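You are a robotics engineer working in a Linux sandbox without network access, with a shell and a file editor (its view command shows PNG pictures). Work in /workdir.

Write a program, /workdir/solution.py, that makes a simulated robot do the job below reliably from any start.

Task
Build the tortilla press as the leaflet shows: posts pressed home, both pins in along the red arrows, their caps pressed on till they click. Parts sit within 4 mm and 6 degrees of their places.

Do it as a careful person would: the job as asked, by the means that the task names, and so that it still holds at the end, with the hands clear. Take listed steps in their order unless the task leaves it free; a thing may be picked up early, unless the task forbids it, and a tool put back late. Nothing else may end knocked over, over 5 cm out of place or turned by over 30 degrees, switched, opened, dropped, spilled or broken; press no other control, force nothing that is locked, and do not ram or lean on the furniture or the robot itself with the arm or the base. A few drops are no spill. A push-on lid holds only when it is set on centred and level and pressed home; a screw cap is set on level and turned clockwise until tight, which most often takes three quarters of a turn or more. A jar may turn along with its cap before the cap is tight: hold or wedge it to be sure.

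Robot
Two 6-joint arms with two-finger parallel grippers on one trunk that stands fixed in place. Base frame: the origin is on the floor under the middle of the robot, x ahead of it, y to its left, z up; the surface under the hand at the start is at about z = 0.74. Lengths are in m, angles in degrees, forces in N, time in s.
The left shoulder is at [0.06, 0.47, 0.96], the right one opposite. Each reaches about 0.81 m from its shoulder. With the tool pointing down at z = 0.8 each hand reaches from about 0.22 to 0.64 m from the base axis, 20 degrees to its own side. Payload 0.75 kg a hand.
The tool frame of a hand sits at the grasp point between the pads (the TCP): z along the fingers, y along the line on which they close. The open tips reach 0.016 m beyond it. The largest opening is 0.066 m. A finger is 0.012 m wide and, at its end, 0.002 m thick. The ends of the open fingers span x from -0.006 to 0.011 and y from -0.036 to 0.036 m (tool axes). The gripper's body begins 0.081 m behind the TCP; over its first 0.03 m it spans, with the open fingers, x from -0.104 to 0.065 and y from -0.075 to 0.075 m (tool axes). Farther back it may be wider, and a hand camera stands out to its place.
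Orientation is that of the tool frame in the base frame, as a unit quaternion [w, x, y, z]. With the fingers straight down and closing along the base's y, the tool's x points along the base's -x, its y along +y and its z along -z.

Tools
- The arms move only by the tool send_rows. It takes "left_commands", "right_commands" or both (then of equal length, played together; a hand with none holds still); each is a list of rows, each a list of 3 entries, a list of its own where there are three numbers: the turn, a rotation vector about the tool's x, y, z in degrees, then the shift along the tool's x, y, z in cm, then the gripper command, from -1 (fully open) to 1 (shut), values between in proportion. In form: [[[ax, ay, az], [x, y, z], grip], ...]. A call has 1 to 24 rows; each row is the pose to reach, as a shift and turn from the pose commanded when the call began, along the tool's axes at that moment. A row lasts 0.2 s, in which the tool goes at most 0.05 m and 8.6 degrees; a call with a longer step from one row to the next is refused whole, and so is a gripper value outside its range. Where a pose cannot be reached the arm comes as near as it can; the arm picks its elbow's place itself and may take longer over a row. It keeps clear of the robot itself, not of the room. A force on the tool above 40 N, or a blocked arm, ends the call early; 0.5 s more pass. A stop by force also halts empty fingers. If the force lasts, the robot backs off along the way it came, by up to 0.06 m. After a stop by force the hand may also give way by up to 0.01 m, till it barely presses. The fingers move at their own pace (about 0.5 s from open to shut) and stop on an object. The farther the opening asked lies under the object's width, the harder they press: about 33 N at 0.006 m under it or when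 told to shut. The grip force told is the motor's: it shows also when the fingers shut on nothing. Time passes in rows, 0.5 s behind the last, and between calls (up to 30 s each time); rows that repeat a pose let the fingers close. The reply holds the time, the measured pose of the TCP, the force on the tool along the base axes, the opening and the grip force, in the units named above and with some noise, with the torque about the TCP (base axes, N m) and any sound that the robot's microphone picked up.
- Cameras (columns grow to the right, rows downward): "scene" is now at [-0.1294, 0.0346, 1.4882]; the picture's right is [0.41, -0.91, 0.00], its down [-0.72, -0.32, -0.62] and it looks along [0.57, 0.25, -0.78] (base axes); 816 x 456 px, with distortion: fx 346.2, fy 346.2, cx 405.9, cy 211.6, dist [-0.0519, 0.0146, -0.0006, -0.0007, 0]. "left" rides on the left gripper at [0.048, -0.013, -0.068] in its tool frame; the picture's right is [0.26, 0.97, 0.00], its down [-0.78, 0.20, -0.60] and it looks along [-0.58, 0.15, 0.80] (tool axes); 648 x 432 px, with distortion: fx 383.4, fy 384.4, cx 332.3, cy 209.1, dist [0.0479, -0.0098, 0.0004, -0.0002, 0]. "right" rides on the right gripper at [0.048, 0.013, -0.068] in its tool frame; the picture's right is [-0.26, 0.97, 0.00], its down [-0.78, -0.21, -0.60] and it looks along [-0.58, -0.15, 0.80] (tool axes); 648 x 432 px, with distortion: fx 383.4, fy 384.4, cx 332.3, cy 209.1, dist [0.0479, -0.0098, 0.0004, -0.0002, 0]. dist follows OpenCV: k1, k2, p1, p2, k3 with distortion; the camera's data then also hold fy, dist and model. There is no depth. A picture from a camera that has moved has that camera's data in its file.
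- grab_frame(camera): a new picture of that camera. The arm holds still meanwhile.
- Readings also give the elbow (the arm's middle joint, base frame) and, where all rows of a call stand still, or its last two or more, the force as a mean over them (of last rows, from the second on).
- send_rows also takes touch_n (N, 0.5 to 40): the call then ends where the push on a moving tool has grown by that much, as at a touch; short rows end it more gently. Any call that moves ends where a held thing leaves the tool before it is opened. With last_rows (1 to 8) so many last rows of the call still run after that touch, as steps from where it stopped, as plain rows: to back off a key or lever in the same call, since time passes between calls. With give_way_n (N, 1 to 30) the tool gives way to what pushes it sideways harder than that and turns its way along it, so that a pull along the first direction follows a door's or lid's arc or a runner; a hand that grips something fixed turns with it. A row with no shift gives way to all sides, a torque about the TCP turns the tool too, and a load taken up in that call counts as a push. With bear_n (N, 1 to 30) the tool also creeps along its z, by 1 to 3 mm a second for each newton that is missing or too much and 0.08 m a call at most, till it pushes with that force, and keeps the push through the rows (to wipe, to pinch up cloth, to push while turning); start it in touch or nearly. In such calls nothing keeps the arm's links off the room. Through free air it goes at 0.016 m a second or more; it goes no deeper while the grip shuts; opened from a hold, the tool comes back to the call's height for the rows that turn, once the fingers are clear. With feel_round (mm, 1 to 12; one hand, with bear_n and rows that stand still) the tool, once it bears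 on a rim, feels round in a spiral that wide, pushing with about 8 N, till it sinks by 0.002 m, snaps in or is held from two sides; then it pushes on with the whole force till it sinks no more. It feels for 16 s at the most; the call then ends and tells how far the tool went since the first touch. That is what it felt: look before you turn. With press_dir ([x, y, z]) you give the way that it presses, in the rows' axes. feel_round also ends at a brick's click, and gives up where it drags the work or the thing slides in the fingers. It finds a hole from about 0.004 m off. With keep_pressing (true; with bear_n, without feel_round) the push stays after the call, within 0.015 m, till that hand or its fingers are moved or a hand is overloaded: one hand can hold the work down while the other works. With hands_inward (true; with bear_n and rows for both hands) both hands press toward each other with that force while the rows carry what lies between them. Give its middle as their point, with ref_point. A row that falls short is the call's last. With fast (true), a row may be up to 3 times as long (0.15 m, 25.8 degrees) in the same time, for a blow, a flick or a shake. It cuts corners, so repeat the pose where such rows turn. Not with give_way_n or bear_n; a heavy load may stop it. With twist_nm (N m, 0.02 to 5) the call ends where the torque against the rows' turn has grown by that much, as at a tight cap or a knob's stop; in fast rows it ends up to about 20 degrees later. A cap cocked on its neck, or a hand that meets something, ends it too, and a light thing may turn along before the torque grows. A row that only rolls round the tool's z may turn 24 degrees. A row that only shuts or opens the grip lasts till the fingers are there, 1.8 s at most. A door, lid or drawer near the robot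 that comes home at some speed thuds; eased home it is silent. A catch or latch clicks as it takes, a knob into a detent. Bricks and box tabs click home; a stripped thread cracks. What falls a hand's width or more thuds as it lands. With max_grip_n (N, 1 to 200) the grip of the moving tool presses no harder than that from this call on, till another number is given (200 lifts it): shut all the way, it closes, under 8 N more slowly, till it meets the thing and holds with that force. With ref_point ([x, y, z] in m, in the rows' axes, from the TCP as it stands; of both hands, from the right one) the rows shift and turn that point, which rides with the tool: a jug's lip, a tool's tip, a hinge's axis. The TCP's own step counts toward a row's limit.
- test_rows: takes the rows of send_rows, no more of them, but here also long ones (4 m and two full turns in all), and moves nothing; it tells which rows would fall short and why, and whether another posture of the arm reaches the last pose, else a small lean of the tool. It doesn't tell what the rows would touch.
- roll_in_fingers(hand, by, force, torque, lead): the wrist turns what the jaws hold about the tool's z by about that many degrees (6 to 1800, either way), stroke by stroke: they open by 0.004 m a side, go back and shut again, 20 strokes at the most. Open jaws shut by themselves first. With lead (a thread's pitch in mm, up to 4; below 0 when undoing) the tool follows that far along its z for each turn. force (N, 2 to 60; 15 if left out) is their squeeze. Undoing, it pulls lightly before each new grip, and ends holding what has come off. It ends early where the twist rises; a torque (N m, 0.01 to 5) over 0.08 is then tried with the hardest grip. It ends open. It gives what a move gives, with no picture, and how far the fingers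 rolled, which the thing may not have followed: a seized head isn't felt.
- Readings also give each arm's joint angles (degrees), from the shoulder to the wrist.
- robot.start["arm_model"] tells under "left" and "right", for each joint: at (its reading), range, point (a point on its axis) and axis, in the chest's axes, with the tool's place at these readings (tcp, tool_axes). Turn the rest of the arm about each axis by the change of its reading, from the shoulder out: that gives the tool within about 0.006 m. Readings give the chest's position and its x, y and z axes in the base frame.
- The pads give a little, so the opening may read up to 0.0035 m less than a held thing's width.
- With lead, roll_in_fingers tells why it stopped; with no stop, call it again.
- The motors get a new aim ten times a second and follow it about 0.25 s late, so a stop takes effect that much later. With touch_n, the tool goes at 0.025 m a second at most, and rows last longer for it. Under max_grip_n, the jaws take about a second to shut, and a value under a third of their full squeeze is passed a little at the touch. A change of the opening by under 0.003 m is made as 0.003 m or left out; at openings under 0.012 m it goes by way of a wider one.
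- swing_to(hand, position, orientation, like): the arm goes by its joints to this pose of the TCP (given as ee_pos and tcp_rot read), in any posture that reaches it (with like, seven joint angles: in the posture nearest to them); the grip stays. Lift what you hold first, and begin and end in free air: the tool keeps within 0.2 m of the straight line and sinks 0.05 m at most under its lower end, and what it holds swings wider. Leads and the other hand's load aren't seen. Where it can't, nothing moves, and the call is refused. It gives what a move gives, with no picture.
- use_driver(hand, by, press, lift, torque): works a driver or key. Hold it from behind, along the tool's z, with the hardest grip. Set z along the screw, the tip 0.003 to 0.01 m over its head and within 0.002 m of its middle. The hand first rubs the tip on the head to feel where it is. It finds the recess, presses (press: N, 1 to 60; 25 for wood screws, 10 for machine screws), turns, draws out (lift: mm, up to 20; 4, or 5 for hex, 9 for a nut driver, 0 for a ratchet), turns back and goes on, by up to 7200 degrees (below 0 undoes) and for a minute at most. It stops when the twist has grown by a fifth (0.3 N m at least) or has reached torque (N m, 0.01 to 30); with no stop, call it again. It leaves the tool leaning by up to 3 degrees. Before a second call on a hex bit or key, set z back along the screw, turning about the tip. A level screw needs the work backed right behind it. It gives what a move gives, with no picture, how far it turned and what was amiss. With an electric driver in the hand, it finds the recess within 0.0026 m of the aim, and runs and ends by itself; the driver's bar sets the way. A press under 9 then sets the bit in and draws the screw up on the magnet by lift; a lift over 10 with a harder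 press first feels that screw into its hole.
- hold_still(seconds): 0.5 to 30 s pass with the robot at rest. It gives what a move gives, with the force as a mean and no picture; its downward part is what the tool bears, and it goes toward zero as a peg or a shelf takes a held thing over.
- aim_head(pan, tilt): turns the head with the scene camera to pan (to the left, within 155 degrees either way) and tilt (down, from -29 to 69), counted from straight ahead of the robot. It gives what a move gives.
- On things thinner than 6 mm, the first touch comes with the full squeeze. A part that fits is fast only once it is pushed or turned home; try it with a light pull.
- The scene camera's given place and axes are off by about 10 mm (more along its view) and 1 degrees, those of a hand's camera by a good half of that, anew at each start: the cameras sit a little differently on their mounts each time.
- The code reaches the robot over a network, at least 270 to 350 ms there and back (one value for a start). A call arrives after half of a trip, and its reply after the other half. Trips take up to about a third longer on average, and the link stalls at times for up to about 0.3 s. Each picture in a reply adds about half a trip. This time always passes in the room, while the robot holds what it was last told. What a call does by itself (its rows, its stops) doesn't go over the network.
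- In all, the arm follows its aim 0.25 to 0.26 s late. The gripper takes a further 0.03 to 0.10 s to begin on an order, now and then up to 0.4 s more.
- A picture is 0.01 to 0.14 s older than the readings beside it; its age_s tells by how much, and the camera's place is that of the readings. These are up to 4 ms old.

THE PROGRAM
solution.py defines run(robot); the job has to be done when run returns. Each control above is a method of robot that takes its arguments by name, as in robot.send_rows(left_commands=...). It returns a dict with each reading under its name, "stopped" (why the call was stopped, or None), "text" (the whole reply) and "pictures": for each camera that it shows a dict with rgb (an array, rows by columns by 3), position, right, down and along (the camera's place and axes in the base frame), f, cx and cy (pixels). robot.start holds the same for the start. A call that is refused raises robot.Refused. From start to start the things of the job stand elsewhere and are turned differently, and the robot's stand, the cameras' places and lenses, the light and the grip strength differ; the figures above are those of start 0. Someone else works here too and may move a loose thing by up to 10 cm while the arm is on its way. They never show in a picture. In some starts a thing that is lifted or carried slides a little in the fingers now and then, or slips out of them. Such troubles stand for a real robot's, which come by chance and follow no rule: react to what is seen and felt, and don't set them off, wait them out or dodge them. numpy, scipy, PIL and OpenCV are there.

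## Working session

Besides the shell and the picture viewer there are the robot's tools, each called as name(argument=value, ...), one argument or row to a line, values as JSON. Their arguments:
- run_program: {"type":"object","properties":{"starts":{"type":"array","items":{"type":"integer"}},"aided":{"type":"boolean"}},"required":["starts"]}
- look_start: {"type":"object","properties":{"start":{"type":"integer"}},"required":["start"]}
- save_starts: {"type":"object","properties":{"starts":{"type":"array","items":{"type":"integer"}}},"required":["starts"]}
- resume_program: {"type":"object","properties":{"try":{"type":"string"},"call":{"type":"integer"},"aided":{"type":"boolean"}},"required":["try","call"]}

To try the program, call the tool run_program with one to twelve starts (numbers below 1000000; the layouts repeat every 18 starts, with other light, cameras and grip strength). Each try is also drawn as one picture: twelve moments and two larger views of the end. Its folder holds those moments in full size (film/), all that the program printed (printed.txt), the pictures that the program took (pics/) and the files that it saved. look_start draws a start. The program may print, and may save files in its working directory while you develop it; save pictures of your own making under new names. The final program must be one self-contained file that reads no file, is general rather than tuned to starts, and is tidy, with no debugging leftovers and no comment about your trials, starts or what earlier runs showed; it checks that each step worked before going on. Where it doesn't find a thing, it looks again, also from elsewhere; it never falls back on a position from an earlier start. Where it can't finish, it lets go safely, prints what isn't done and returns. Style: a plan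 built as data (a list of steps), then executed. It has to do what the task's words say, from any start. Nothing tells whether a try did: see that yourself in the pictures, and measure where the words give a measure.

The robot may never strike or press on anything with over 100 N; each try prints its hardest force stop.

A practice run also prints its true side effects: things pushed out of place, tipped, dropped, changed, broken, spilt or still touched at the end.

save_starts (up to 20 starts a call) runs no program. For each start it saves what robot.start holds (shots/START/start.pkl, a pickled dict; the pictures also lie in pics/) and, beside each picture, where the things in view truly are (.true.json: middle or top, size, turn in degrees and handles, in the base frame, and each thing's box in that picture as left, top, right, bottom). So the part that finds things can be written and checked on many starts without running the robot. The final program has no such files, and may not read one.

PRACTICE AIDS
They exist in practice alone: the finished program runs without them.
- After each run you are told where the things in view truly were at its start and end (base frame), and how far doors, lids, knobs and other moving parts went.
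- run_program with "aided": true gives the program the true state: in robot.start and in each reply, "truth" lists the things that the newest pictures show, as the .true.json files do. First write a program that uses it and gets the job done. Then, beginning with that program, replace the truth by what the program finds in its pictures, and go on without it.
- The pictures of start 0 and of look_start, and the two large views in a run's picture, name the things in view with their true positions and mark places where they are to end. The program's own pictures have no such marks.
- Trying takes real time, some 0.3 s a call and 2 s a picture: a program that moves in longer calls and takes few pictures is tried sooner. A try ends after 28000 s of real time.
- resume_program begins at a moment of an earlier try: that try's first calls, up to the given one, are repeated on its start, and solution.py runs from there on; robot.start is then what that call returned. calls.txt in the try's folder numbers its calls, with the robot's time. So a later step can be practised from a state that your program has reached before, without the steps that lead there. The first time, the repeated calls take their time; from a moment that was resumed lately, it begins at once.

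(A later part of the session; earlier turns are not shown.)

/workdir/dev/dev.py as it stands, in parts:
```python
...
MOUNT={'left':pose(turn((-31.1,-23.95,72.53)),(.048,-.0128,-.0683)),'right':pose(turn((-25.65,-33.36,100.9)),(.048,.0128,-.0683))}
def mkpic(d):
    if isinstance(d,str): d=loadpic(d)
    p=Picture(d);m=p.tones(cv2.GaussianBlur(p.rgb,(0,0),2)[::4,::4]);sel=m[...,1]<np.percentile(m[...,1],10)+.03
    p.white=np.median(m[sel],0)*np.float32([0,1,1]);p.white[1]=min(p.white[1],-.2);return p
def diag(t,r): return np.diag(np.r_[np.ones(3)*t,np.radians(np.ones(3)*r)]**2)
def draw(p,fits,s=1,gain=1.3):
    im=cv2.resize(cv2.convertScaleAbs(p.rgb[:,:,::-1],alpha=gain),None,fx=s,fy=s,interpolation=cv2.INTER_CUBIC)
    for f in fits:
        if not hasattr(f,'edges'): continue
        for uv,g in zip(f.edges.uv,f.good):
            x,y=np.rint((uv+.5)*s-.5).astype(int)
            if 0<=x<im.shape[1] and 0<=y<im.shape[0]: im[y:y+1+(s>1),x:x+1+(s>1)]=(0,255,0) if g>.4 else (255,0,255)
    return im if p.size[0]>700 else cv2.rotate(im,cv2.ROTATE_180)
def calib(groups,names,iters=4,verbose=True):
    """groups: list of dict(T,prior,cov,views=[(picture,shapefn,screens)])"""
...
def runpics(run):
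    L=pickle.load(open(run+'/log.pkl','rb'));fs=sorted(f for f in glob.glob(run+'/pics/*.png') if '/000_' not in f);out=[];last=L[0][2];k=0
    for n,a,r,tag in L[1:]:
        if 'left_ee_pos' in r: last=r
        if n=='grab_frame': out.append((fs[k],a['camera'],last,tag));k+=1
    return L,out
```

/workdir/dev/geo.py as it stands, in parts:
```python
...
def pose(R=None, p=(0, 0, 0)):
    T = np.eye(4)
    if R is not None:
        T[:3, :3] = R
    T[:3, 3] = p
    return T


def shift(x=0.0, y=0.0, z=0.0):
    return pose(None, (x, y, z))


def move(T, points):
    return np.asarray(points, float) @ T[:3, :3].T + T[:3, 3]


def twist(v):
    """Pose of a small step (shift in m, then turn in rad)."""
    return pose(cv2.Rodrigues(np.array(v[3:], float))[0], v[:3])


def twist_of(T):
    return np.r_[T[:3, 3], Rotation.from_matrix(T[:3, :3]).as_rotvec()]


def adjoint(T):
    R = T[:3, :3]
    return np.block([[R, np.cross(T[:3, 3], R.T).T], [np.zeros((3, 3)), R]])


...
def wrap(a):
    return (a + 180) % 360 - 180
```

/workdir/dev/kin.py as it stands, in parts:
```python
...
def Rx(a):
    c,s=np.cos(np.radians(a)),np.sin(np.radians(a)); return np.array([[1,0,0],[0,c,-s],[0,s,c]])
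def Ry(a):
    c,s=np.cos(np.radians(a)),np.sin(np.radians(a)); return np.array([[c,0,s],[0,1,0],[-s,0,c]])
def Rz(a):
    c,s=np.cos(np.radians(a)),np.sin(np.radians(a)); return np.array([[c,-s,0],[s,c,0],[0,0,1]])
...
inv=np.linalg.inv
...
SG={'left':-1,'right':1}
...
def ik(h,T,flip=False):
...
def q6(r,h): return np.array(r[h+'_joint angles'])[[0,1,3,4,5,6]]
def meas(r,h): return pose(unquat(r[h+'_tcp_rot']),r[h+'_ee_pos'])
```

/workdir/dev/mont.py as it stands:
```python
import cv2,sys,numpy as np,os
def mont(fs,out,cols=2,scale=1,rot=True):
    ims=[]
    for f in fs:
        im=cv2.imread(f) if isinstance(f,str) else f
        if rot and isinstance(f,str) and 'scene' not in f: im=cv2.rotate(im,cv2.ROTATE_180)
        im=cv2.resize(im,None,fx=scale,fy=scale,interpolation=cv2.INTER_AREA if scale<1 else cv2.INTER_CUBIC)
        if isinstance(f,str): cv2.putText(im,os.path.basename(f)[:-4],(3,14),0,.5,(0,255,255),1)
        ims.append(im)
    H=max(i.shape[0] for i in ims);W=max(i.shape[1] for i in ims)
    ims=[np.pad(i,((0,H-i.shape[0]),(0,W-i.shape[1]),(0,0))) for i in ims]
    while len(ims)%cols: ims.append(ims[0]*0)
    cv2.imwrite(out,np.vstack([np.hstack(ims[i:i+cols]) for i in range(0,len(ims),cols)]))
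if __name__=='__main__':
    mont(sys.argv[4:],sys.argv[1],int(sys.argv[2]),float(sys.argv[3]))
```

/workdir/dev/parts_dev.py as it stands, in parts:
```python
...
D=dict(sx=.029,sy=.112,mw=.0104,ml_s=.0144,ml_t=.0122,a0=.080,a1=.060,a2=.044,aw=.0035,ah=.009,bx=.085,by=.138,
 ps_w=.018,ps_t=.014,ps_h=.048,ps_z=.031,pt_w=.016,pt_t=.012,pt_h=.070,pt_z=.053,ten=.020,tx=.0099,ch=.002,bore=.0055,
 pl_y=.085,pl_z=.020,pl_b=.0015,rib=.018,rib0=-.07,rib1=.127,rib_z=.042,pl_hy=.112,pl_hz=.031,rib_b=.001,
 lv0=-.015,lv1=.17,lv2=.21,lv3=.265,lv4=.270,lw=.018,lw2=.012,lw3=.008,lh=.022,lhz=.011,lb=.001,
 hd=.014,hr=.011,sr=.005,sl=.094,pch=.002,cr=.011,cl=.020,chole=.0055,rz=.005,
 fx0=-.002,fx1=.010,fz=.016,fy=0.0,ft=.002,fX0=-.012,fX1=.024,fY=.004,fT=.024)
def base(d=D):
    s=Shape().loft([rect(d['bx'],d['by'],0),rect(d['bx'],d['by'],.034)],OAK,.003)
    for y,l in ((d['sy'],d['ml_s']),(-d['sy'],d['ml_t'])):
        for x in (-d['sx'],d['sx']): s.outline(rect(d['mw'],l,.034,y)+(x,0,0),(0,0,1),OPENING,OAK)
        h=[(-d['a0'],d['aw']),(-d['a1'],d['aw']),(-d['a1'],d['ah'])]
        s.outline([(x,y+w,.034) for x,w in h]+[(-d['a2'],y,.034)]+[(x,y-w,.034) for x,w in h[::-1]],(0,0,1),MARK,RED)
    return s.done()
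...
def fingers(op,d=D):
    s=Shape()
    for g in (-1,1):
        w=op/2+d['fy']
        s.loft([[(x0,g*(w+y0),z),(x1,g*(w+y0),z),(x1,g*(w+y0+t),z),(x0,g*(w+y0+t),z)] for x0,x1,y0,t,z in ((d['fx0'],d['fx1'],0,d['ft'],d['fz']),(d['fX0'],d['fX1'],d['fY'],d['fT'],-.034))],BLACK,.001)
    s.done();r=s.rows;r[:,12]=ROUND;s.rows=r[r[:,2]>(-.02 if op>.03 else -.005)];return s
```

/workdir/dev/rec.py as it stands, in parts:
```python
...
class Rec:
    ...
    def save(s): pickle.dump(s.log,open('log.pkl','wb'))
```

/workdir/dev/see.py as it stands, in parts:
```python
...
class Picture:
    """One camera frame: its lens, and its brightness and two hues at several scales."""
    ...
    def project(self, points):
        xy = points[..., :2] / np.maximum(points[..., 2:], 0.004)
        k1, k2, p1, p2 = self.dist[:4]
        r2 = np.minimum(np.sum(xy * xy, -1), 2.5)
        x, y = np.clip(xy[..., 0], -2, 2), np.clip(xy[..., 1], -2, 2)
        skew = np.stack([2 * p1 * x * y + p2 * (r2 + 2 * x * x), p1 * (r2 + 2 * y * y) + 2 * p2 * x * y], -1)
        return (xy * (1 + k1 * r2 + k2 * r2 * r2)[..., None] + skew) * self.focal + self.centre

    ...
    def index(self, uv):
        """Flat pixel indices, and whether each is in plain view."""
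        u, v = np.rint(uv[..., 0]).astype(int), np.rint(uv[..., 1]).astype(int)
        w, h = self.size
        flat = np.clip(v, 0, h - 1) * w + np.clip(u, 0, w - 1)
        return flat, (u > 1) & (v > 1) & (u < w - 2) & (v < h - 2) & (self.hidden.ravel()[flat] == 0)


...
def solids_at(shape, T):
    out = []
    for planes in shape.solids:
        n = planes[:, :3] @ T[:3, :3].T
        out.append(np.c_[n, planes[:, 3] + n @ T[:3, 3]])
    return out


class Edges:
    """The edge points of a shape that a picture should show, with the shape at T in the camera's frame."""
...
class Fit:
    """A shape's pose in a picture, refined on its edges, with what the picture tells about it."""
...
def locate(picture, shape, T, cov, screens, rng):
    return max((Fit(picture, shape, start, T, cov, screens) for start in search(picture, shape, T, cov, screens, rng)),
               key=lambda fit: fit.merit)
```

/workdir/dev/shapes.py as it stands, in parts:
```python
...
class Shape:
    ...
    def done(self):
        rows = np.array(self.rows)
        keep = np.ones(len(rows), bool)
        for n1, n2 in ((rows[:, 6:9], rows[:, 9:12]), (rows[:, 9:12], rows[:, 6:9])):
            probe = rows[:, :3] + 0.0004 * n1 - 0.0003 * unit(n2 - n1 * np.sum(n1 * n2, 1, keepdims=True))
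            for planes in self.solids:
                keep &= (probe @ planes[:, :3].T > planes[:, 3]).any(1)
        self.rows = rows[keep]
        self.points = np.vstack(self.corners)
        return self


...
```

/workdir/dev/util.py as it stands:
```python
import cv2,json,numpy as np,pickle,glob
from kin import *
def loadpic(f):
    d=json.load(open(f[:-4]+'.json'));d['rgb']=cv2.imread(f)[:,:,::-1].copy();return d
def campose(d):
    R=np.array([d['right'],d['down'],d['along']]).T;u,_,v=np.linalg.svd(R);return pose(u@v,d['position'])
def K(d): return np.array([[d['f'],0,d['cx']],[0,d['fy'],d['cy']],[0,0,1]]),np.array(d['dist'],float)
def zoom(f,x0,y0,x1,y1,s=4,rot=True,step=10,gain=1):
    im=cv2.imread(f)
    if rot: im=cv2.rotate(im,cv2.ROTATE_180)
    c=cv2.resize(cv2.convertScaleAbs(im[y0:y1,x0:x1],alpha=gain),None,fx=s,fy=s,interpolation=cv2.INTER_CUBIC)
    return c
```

View /workdir/pics/a.png

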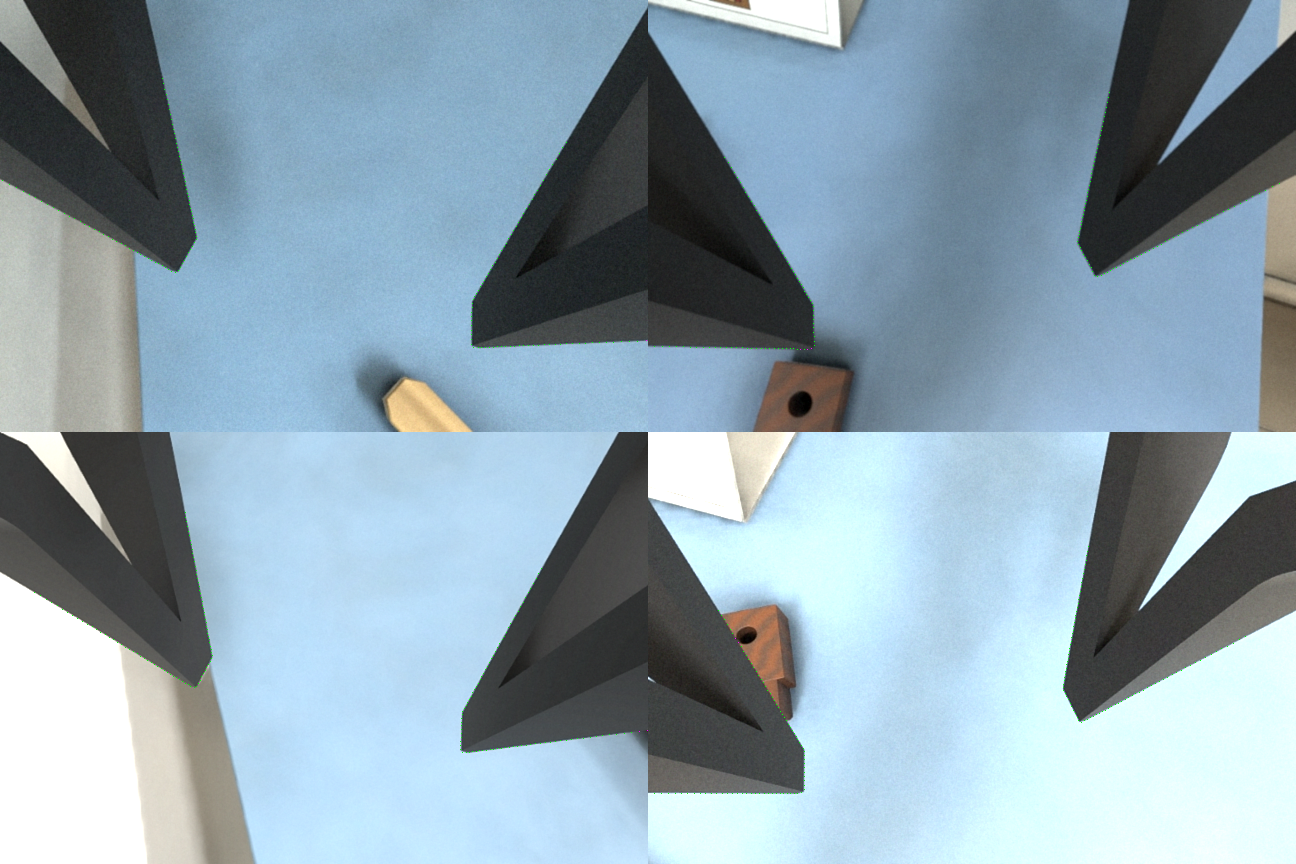

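```bash
cd /workdir/dev; cat >> parts_dev.py <<'EOF'
D.update(fx0=-.0004,fx1=.0098,fz=.0158,fy=-.00007,ft=.001,fX0=-.01795,fX1=.01946,fY=.0047,fT=.0186)
EOF
cat >> dev.py <<'EOF'
def finger_mask(p,Tct,op,grow=3):
    m=np.zeros(p.hidden.shape,np.uint8)
    for g in (-1,1):
        w=op/2
        secs=[(-.0004,.0098,0,.001,.0158),(-.018,.0195,.0047,.0186,-.034),(-.018,.0275,.0047,.031,-.039),(-.026,.033,.006,.034,-.05),(-.03,.033,.007,.034,-.075)]
        rings=np.array([[(x0,g*(w+y0),z),(x1,g*(w+y0),z),(x1,g*(w+y0+t),z),(x0,g*(w+y0+t),z)] for x0,x1,y0,t,z in secs])
        for a,b in zip(rings[:-1],rings[1:]):
            X=np.vstack([a,b]);X=(X[:,None,None]+np.linspace(0,1,8)[:,None]*(X[None,:,None]-X[:,None,None])).reshape(-1,3)
            X=move(Tct,X);X=X[X[:,2]>.005]
            if len(X)>3: cv2.fillConvexPoly(m,cv2.convexHull(np.rint(p.project(X)).astype(np.int32)),1)
    p.hidden=cv2.dilate(m,np.ones((2*grow+1,)*2,np.uint8))
def mounts(st):
    M={}
    for h in SG:
        f=locate(mkpic(st['pictures'][h]),fingers(.0659),inv(MOUNT[h]),diag(.005,.4),(),rng);M[h]=inv(f.T)
    return M
def truth(s):
    t={}
    for c in ('scene','left','right'):
        for x in json.load(open(f'../shots/{s}/pics/000_{c}.true.json'))['things']: t[(x['name'],tuple(x['centre']))]=x
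    return list(t.values())
def tpose(x):
    n=x['name'];c=np.array(x['centre']);y=x['yaw']
    if 'base' in n or 'rest' in n: return pose(Rz(y),[c[0],c[1],.74])
    if 'plate' in n: return pose(Rz(y),[c[0],c[1],.74])@shift(y=-.021)
    if 'lever' in n: return pose(Rz(y),[c[0],c[1],.74])@shift(y=-.1275)
    if 'post' in n: return pose(Rz(y)@Ry(-90),c)@shift(z=-(x['size'][2]/2-.02))
    if 'pin' in n: return pose(Rz(y-90),c)@shift(x=-.04)
    if 'cap' in n: return pose(Rz(y-90),c)@shift(x=-.01)
def camcov(Tco,t,r):
    A=adjoint(inv(Tco));return A@diag(t,r)@A.T
EOF
python3 - <<'EOF'
from dev import *
G=[];B=base();ims=[]
for s in (4,5,13,2):
    run=glob.glob(f'../runs/00[45]_start{s}')[0];L,ps=runpics(run);st=pickle.load(open(f'../shots/{s}/start.pkl','rb'));M=mounts(st)
    Tb=tpose([x for x in truth(s) if 'base' in x['name']][0]);t=time.time();o=[]
    for f,c,r,_ in ps:
        if c=='scene' or abs(r[c+'_ee_pos'][1])>.45: continue
        p=mkpic(f);finger_mask(p,inv(M[c]),r[c+'_opening']);Tt=p.told@inv(inv(meas(st,c))@Picture(st['pictures'][c]).told)
        T=inv(Tt@M[c])@Tb;A=adjoint(inv(Tb)@Tt@shift(z=-.1));cov=A@diag(.006,3.)@A.T
        fit=locate(p,B,T,cov,(),rng)
        if fit.seen<100: continue
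        G.append(dict(T=fit.T,prior=T,cov=cov,views=[(p,base,())],fit=fit,s=s,h=c,q=q6(r,c),Tt=Tt,M=M[c],f=f,r=r));o.append(fit.share)
    print(s,time.time()-t,np.round(o,2))
calib([g for g in G if g['fit'].share>.6],['sx','sy','mw','ml_s','ml_t','a0','a1','a2','aw','ah'],5)
w=np.argsort([g['fit'].share for g in G])
mont([draw(G[i]['views'][0][0],[G[i]['fit']]) for i in list(w[:5])+[w[20]]],'../pics/a.png',2)
EOF
```

```text
4 7.361264944076538 [0.93 0.99 1.   0.98 1.   1.   1.   0.99 1.   0.91 1.   1.   1.   1.
 0.96 1.   0.99 0.96 0.99 1.   0.98 1.   1.   0.99 0.96 1.   0.99 0.98
 1.   1.   0.98 1.   1.   1.   0.88 1.  ]
5 7.8109283447265625 [1.   0.95 0.97 1.   0.99 1.   0.92 0.99 0.98 1.   1.   1.   0.92 1.
 0.98 0.98 0.99 1.   1.   0.85 0.95 1.   0.89 1.   0.86 0.78 0.86 0.97
 1.   0.87 0.82 0.97 1.   0.97 0.91 1.  ]
13 7.697750806808472 [1.   1.   1.   0.83 1.   1.   0.98 0.99 0.9  1.   0.99 1.   1.   1.
 1.   1.   1.   0.87 0.99 0.93 0.99 0.93 0.82 0.99 0.86 1.   0.99 0.99
 1.   1.   1.   1.   0.99 1.   1.   0.99]
2 2.497039794921875 [0.98 0.99 1.   1.   0.99 0.94 0.99]
rms 0.18 sx=29.00(5.00) sy=112.00(5.00) mw=10.40(5.00) ml_s=14.40(5.00) ml_t=12.20(5.00) a0=80.00(5.00) a1=60.00(5.00) a2=44.00(5.00) aw=3.50(5.00) ah=9.00(5.00)
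```

View /workdir/pics/a.png

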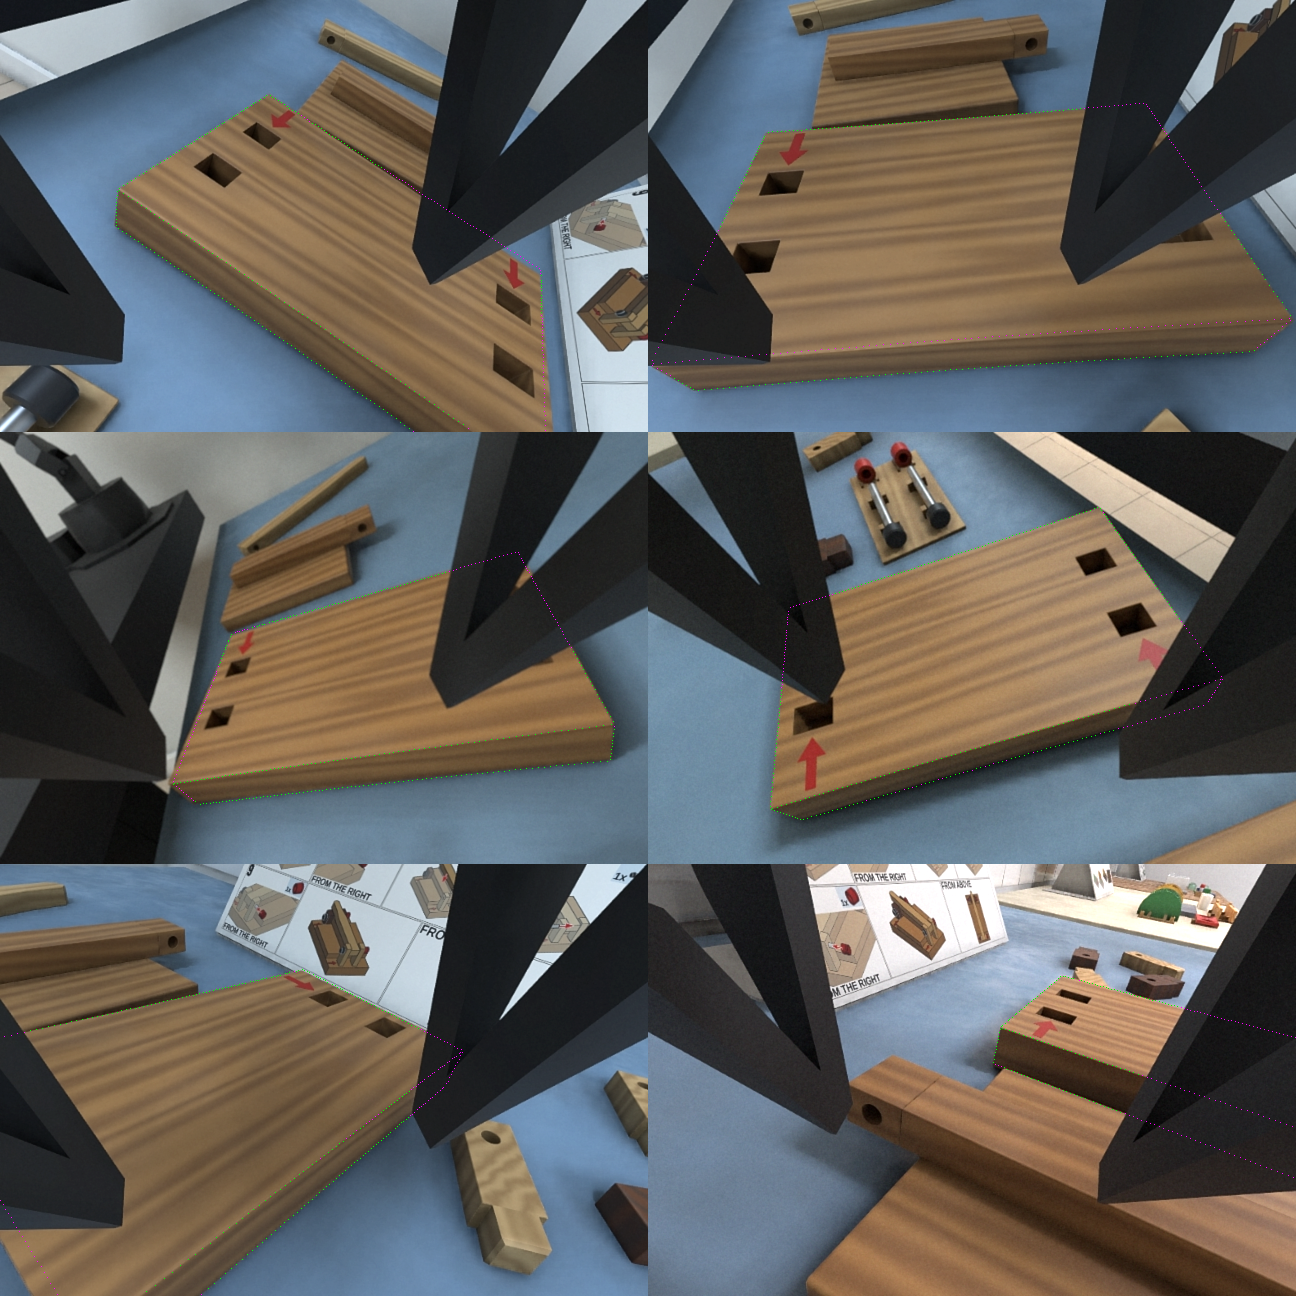

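```bash
cd /workdir/dev; sed -i 's/self.rows = rows\[keep\]/self.rows = rows[keep | (rows[:, 12] >= OPENING)]/' shapes.py
cat > c1.py <<'EOF'
from dev import *
from functools import partial
FN={'tortilla press base':base,'press plate':plate,'lever':lever,'steel pin':pin,'short post':partial(post,'ps'),'tall post':partial(post,'pt'),'red cap':cap,'pin rest':rest}
SH={k:f() for k,f in FN.items()}
G=[]
for s in (4,5,13,2):
    run=glob.glob(f'../runs/00[45]_start{s}')[0];L,ps=runpics(run);st=pickle.load(open(f'../shots/{s}/start.pkl','rb'));M=mounts(st)
    tr=sorted([x for x in truth(s) if x['name'] in FN],key=lambda x:-x['size'][0]*x['size'][1]*x['size'][2])
    for f,c,r,_ in ps:
        if c=='scene' or (abs(r[c+'_ee_pos'][1])>.45): continue
        p=mkpic(f);finger_mask(p,inv(M[c]),r[c+'_opening']);Tt=p.told@inv(inv(meas(st,c))@Picture(st['pictures'][c]).told)
        C=Tt@M[c];A=adjoint(Tt@shift(z=-.1));W=A@diag(.006,3.)@A.T
        for x in tr:
            To=tpose(x);T=inv(C)@To;A=adjoint(inv(To));cov=A@W@A.T+diag(.002,1.)
            scr=[pl for y in tr if y is not x for pl in solids_at(SH[y['name']],inv(C)@tpose(y))]
            e=Edges(p,SH[x['name']],T,scr)
            if p.index(e.uv)[1].sum()<25: continue
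            fit=locate(p,SH[x['name']],T,cov,scr,rng)
            if fit.seen<25: continue
            if fit.share>.6:
                N=inv(inv(fit.info+1e-6*np.eye(6))+diag(.001,.7));K=cov@inv(np.eye(6)+N@cov)
                d=twist_of(inv(T)@fit.T);KW=A@W@A.T;g=KW@inv(np.eye(6)+N@KW)@N
                C=To@inv(T@twist(g@d));W=inv(A)@(KW-g@KW)@inv(A).T
            G.append(dict(T=fit.T,prior=T,cov=cov,views=[(p,FN[x['name']],scr)],fit=fit,s=s,h=c,q=q6(r,c),Tt=Tt,M=M[c],f=f,r=r,name=x['name']))
for name,par in (('tortilla press base',['sx','sy','mw','ml_s','ml_t','a0','a1','a2','aw','ah']),('short post',['ps_w','ps_t','ps_z','ps_h','ten','ch','bore']),('tall post',['pt_w','pt_t','pt_z','pt_h','ten','ch','bore']),
   ('press plate',['pl_y','pl_z','pl_b','rib','rib0','rib1','rib_z','pl_hy','pl_hz','bore']),('lever',['lv0','lv1','lv2','lv3','lw','lw2','lw3','lh','lhz','bore']),('steel pin',['hd','hr','sr','sl','pch']),('red cap',['cr','cl']),('pin rest',['rz'])):
    g=[x for x in G if x['name']==name];print(name,len(g),np.round(np.percentile([x['fit'].share for x in g],[0,10,25,50,90]),2))
    calib([x for x in g if x['fit'].share>.55],par,6)
ims=[]
for name in FN:
    g=max([x for x in G if x['name']==name],key=lambda x:x['fit'].seen);p,fn,scr=g['views'][0]
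    fs=[Fit(p,x['views'][0][1](D),x['T'],x['prior'],x['cov'],x['views'][0][2]) for x in G if x['views'][0][0] is p]
    ims.append(draw(p,fs))
mont(ims[1:],'../pics/a.png',2)
pickle.dump([{k:(v if k!='fit' else (v.share,v.seen,v.info)) for k,v in g.items() if k not in('views','sys')} for g in G],open('G.pkl','wb'))
EOF
time python3 c1.py
```

```text
tortilla press base 117 [0.71 0.85 0.91 0.94 0.98]
rms 0.22 sx=29.11(0.01) sy=112.10(0.01) mw=10.55(0.01) ml_s=14.49(0.01) ml_t=11.52(0.01) a0=80.38(0.04) a1=60.37(0.03) a2=45.30(0.05) aw=3.50(0.01) ah=10.10(0.04)
short post 70 [0.82 0.93 0.95 0.97 0.99]
rms 0.21 ps_w=17.82(0.03) ps_t=14.04(0.04) ps_z=30.89(0.10) ps_h=47.74(0.10) ten=20.15(0.11) ch=1.88(0.13) bore=5.57(0.04)
tall post 98 [0.7  0.84 0.9  0.95 0.99]
rms 0.2 pt_w=15.82(0.02) pt_t=11.06(0.03) pt_z=52.86(0.09) pt_h=69.69(0.10) ten=20.32(0.09) ch=1.99(0.11) bore=5.61(0.03)
press plate 87 [0.53 0.8  0.87 0.95 1.  ]
rms 0.18 pl_y=84.78(0.08) pl_z=20.80(0.19) pl_b=1.11(0.12) rib=18.23(0.05) rib0=-70.01(0.12) rib1=127.14(0.12) rib_z=42.21(0.16) pl_hy=112.18(0.13) pl_hz=31.85(0.18) bore=5.44(0.05)
lever 20 [0.9  0.93 0.96 0.98 0.99]
rms 0.17 lv0=-14.52(0.21) lv1=169.52(1.13) lv2=214.48(1.02) lv3=262.13(0.49) lw=17.81(0.10) lw2=11.78(0.13) lw3=6.86(0.30) lh=21.08(0.08) lhz=10.99(0.19) bore=5.27(0.12)
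steel pin 59 [0.58 0.69 0.77 0.83 0.91]
rms 0.36 hd=12.09(0.09) hr=10.87(0.03) sr=4.70(0.02) sl=94.19(0.48) pch=1.44(0.41)
red cap 14 [0.86 0.88 0.9  0.94 0.99]
rms 0.27 cr=10.81(0.05) cl=19.07(0.12)
pin rest 42 [0.82 0.88 0.92 0.98 1.  ]
rms 0.18 rz=4.20(0.05)
real	1m16.126s
user	1m13.014s
sys	0m2.967s
```

View /workdir/pics/a.png

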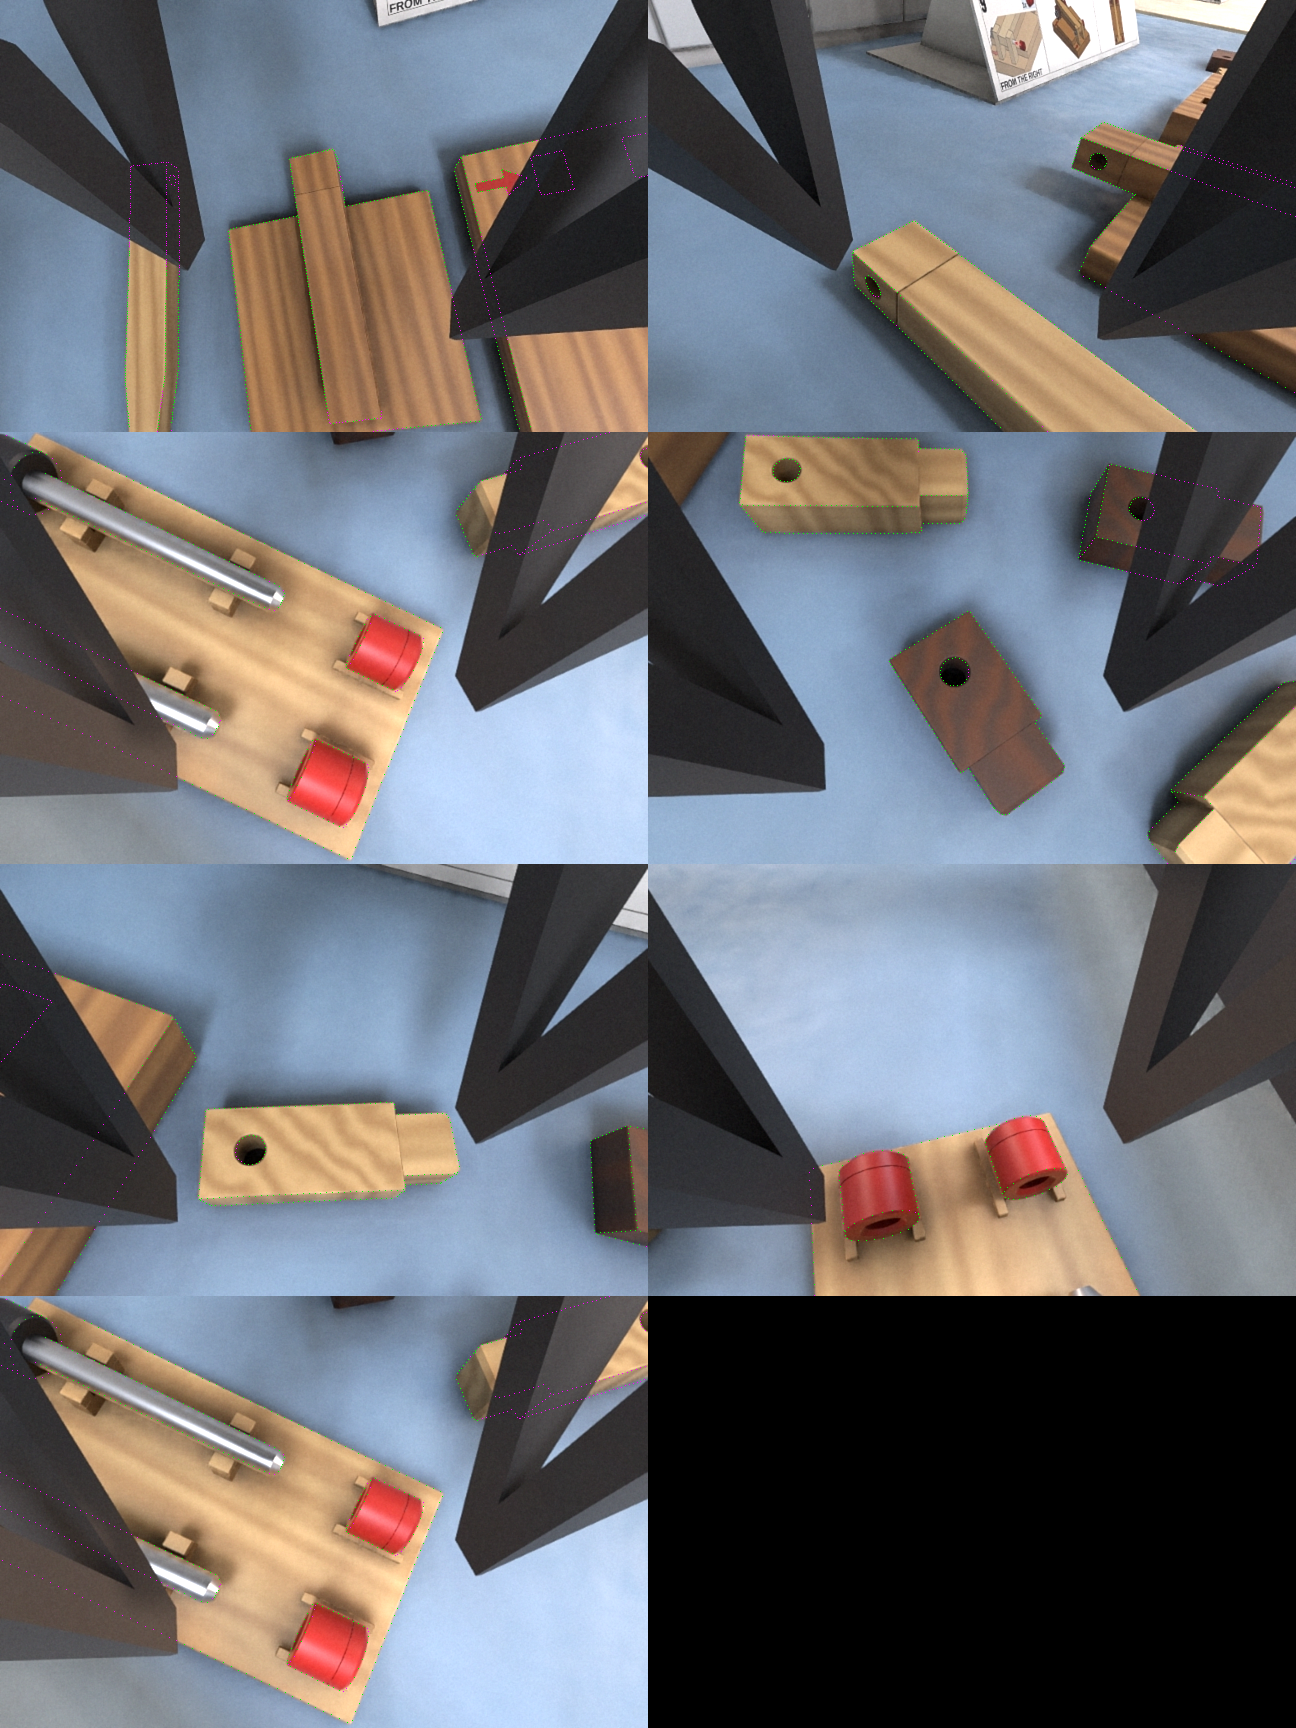

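```bash
cd /workdir/dev; cat >> parts_dev.py <<'EOF'
D.update(sx=.029,sy=.112,mw=.0105,ml_s=.0145,ml_t=.0115,a0=.0803,a1=.0603,a2=.0452,aw=.0035,ah=.010,pt_t=.011,tx=.01,pl_b=.0012,lv2=.214,lv3=.2635,lw3=.007,hd=.012,sl=.096,rz=.004,sr=.0049)
EOF
cat > c2.py <<'EOF'
from dev import *
G=[g for g in pickle.load(open('G.pkl','rb')) if 'base' in g['name'] and g['fit'][0]>.75]
import kin
from PIL import Image,ImageDraw
np.set_printoptions(suppress=True,linewidth=200)
def axes(h,q):
    s=SG[h];S=np.array([.06,-s*.47,.96]);A=Rz(s*q[0]);E=S+A@Ry(q[1]-kin.AU)@[kin.LU,0,0];F=A@Ry(q[1]+q[2]-90);W=E+F[:,0]*.3;H=F@Rx(s*q[3]);H2=H@Ry(q[4])
    return np.array([S,S,E,W,W,W]),np.array([[0,0,s],A[:,1],A[:,1],s*F[:,0],H[:,1],s*H2[:,0]])
R=[]
for g in G:
    Tb=tpose([x for x in truth(g['s']) if 'base' in x['name']][0]);Tt=Tb@inv(g['T'])@inv(g['M']);h=g['h']
    q0=ik(h,g['Tt'],g['q'][4]<0);q1=ik(h,Tt,g['q'][4]<0)
    if q1 is None: continue
    o,a=axes(h,q0);c=move(g['Tt'],[-.015,0,-.1]);tau=np.sum(np.cross(c-o,[0,0,-1])*a,1)
    R.append((g['s'],h,q0,wrap(q1-q0),tau,(Tt[:3,3]-g['Tt'][:3,3])*1e3,np.sqrt(np.diag(inv(g['fit'][2]+1e-9*np.eye(6))))[3:].max()*57))
for s,h,q,d,tau,e,u in R:
    if s==4: print(h[0],np.round(q).astype(int),np.round(d,1),np.round(tau[1:]*100,0),np.round(e,1),round(u,2))
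im=Image.new('RGB',(1500,800),'white');dr=ImageDraw.Draw(im);cols={}
for j in range(6):
    x0,y0=(j%3)*500,(j//3)*400;dr.rectangle([x0,y0,x0+499,y0+399],outline='black');dr.line([x0,y0+200,x0+500,y0+200],fill='grey');dr.line([x0+250,y0,x0+250,y0+400],fill='grey')
    xs=np.array([r[4][j] if j else r[2][0] for r in R]);m=abs(xs).max();dr.text((x0+5,y0+5),f'j{j} xmax {m:.3f}; 25px/deg',fill='black')
    for r,x in zip(R,xs):
        c=cols.setdefault(r[:2],['red','blue','green','orange','purple','black','cyan','magenta'][len(cols)%8]);X,Y=x0+250+240*x/m,y0+200-25*r[3][j];dr.ellipse([X-3,Y-3,X+3,Y+3],fill=c)
im.save('../pics/a.png');print(cols)
EOF
python3 c2.py
```

```text
l [ 55  39  53  -3  92 -42] [ 1.4 -0.5  1.1 -2.1 -2.  -0.9] [54. 30. -1.  0.  0.] [-2.3 -5.7 -0.8] 0.11
l [ 47  53  40  22  73 166] [ 1.3 -1.5  2.9 -2.5 -2.7 -1.7] [59. 31. -3.  1. -0.] [-5.3 -3.  -2.5] 0.17
l [56 57 33  1 79 50] [ 1.3 -1.1  2.4 -2.5 -2.6 -1. ] [61. 33.  1.  3.  0.] [-3.7 -5.1  0.1] 0.1
l [42 50 58 32 70 -7] [ 1.3 -0.6  1.3 -2.2 -2.2 -1.6] [58. 31. -5.  1.  1.] [-3.9 -3.3 -4.5] 0.1
l [  53   34   83  -32   29 -108] [ 1.6 -0.4  1.1 -4.1 -1.5  0.8] [54. 32.  1.  4. -0.] [-9.6 -9.6  2.2] 0.14
l [ 58  23  98 -65  24 -85] [ 1.7 -0.2  0.8 -4.6 -0.7  1.5] [49. 32.  3.  1. -0.] [-12.8 -11.    1.5] 0.11
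l [ 48  50  44  29  71 120] [ 1.3 -1.   2.1 -2.5 -2.3 -1.8] [59. 32. -4.  2. -0.] [-4.5 -2.9 -3.9] 0.17
l [ 79  25  84 -50  65 -71] [ 1.8  0.1  0.2 -2.5 -0.8 -0.3] [49. 31.  6.  0. -0.] [-10.1 -10.2   4. ] 0.19
l [ 78  53  40 -52  90 -78] [ 1.5  0.3 -0.3 -2.2 -0.6 -0.8] [58. 30.  7. -0. -0.] [-9.2 -9.4  4.2] 0.13
l [ 53  51  43   0  84 -54] [ 1.4 -0.9  1.9 -2.3 -2.5 -0.9] [58. 31. -1.  1. -0.] [-3.5 -5.8 -0.8] 0.06
l [58 43 49  2 91 -5] [ 1.3 -0.5  1.  -2.2 -2.  -1.1] [56. 31. -1.  1.  0.] [-2.4 -5.6 -1.1] 0.11
l [41 44 63 44 45 86] [ 1.2 -0.7  1.6 -1.8 -2.1 -2.2] [59. 34. -4.  3.  0.] [-6.4 -2.9 -3.8] 0.17
l [50 53 44 23 60 72] [ 1.2 -0.9  1.9 -2.3 -2.3 -1.6] [62. 34. -2.  4.  1.] [-4.8 -3.8 -2. ] 0.1
l [50 53 47 19 55 86] [ 1.2 -0.6  1.4 -2.4 -1.9 -1.2] [61. 34. -1.  4.  1.] [-4.9 -4.2 -1.3] 0.15
l [ 51  53  45   6  84 -64] [ 1.4 -0.1 -0.  -2.5 -0.9 -1.1] [58. 30. -2.  0.  0.] [-2.1 -5.2 -0. ] 0.07
l [  75   62   33  -45   84 -118] [ 1.6  0.3 -0.1 -2.4 -0.6 -0.8] [59. 30.  6. -1.  0.] [-9.1 -8.9  3.7] 0.21
l [59 25 83  0 65 -2] [ 1.5 -0.  -0.3 -2.5 -0.7 -0.9] [49. 31. -0.  3. -0.] [-2.4 -6.2  2.3] 0.11
l [ 55  32  69   0  81 -50] [ 1.4 -0.3  0.7 -2.1 -1.8 -1. ] [51. 30. -1.  1.  0.] [-2.1 -5.6 -0.7] 0.08
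r [ 63  19  98 -39  73 -18] [-0.3  0.4 -0.6 -0.2  0.9 -3.3] [43. 27.  5. -1. -1.] [ 2.6 -2.   1.1] 0.1
r [ 70  40  75 -50  84 -33] [-0.2  0.4 -0.7 -0.2  1.  -3.2] [50. 26.  6. -3. -1.] [ 2.1 -1.7  1.6] 0.11
r [  34   40   48   -2   95 -108] [ 0.3  0.3 -0.7 -0.6  1.5 -2.4] [53. 29. -1. -1.  0.] [-2.6 -1.5  1.2] 0.1
r [22 42 58 49 96 47] [ 0.1  0.4 -0.7 -0.5  0.9 -2.5] [53. 28. -7. -2.  0.] [-0.7 -1.3 -1.1] 0.1
r [  40   50   34   -7   94 -108] [ 0.1  0.4 -0.8 -0.5  1.5 -2.6] [56. 30. -0. -0. -0.] [-2.1 -2.2  0.1] 0.11
r [ 70  39  73 -41  59 151] [-0.1  0.3 -0.7 -0.6  1.4 -3.1] [53. 29.  6. -1.  1.] [ 3.5 -3.1  1.5] 0.07
r [ 34  39  53   3 101 -68] [ 0.2  0.1 -0.4 -0.4  1.2 -2.2] [52. 28. -2. -2.  0.] [-2.4 -1.3  1.6] 0.13
r [ 60  31  85 -12  45 104] [-0.2  0.4 -0.8 -0.7  1.4 -2.8] [50. 30.  3.  3.  0.] [ 2.9 -2.9 -0.8] 0.06
r [  46   54   40  -14   72 -156] [ 0.   1.1 -2.1 -0.5  2.5 -3. ] [59. 31.  2.  1.  0.] [-0.1 -3.  -0.6] 0.15
r [  29   53   37    8   94 -108] [ 0.2  0.7 -1.5 -0.6  2.  -2.2] [56. 29. -3. -1.  0.] [-2.4 -1.2  1.4] 0.09
r [43 36 64  8 90 12] [-0.1  0.8 -1.4 -0.4  1.6 -2.7] [52. 29. -1. -0.  0.] [ 1.1 -1.5  0.7] 0.14
r [38 29 97 49 45 31] [-0.2  0.6 -1.1 -0.9  1.5 -2.2] [48. 28. -3.  1.  1.] [ 0.1  0.1 -0.6] 0.08
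r [  36   42   44    2   92 -134] [ 0.2 -0.  -0.2 -0.7  1.3 -2.5] [54. 29. -1. -1. -0.] [-2.6 -3.   1.2] 0.14
r [ 54  28  85  -8  71 -43] [-0.1  0.5 -0.9 -0.2  1.5 -3. ] [47. 28.  0.  0. -0.] [ 0.6 -1.5  0.3] 0.11
r [  35   52   38    3   84 -123] [ 0.1  0.5 -1.1 -0.5  1.7 -2.5] [58. 30. -2.  0. -0.] [-2.2 -2.  -0.2] 0.08
r [60 22 85 -6 84 -2] [-0.3  0.4 -0.6 -0.3  1.1 -3.1] [45. 28.  1. -1. -0.] [ 2.  -2.2  0.7] 0.23
r [ 39  11 111   5  44 -34] [-0.4  0.6 -1.   0.2  1.7 -3.7] [41. 29. -1.  4. -0.] [ 1.  -1.5 -0.3] 0.12
r [  55   29   77  -13   62 -162] [-0.2  0.2 -0.3 -0.5  1.4 -2.8] [49. 30.  2.  1.  0.] [ 1.1 -4.7 -0. ] 0.25
{(4, 'left'): 'red', (4, 'right'): 'blue', (5, 'left'): 'green', (5, 'right'): 'orange', (13, 'left'): 'purple', (13, 'right'): 'black', (2, 'right'): 'cyan', (2, 'left'): 'magenta'}/workdir/dev/c2.py:15: RuntimeWarning: invalid value encountered in sqrt
  R.append((g['s'],h,q0,wrap(q1-q0),tau,(Tt[:3,3]-g['Tt'][:3,3])*1e3,np.sqrt(np.diag(inv(g['fit'][2]+1e-9*np.eye(6))))[3:].max()*57))
```

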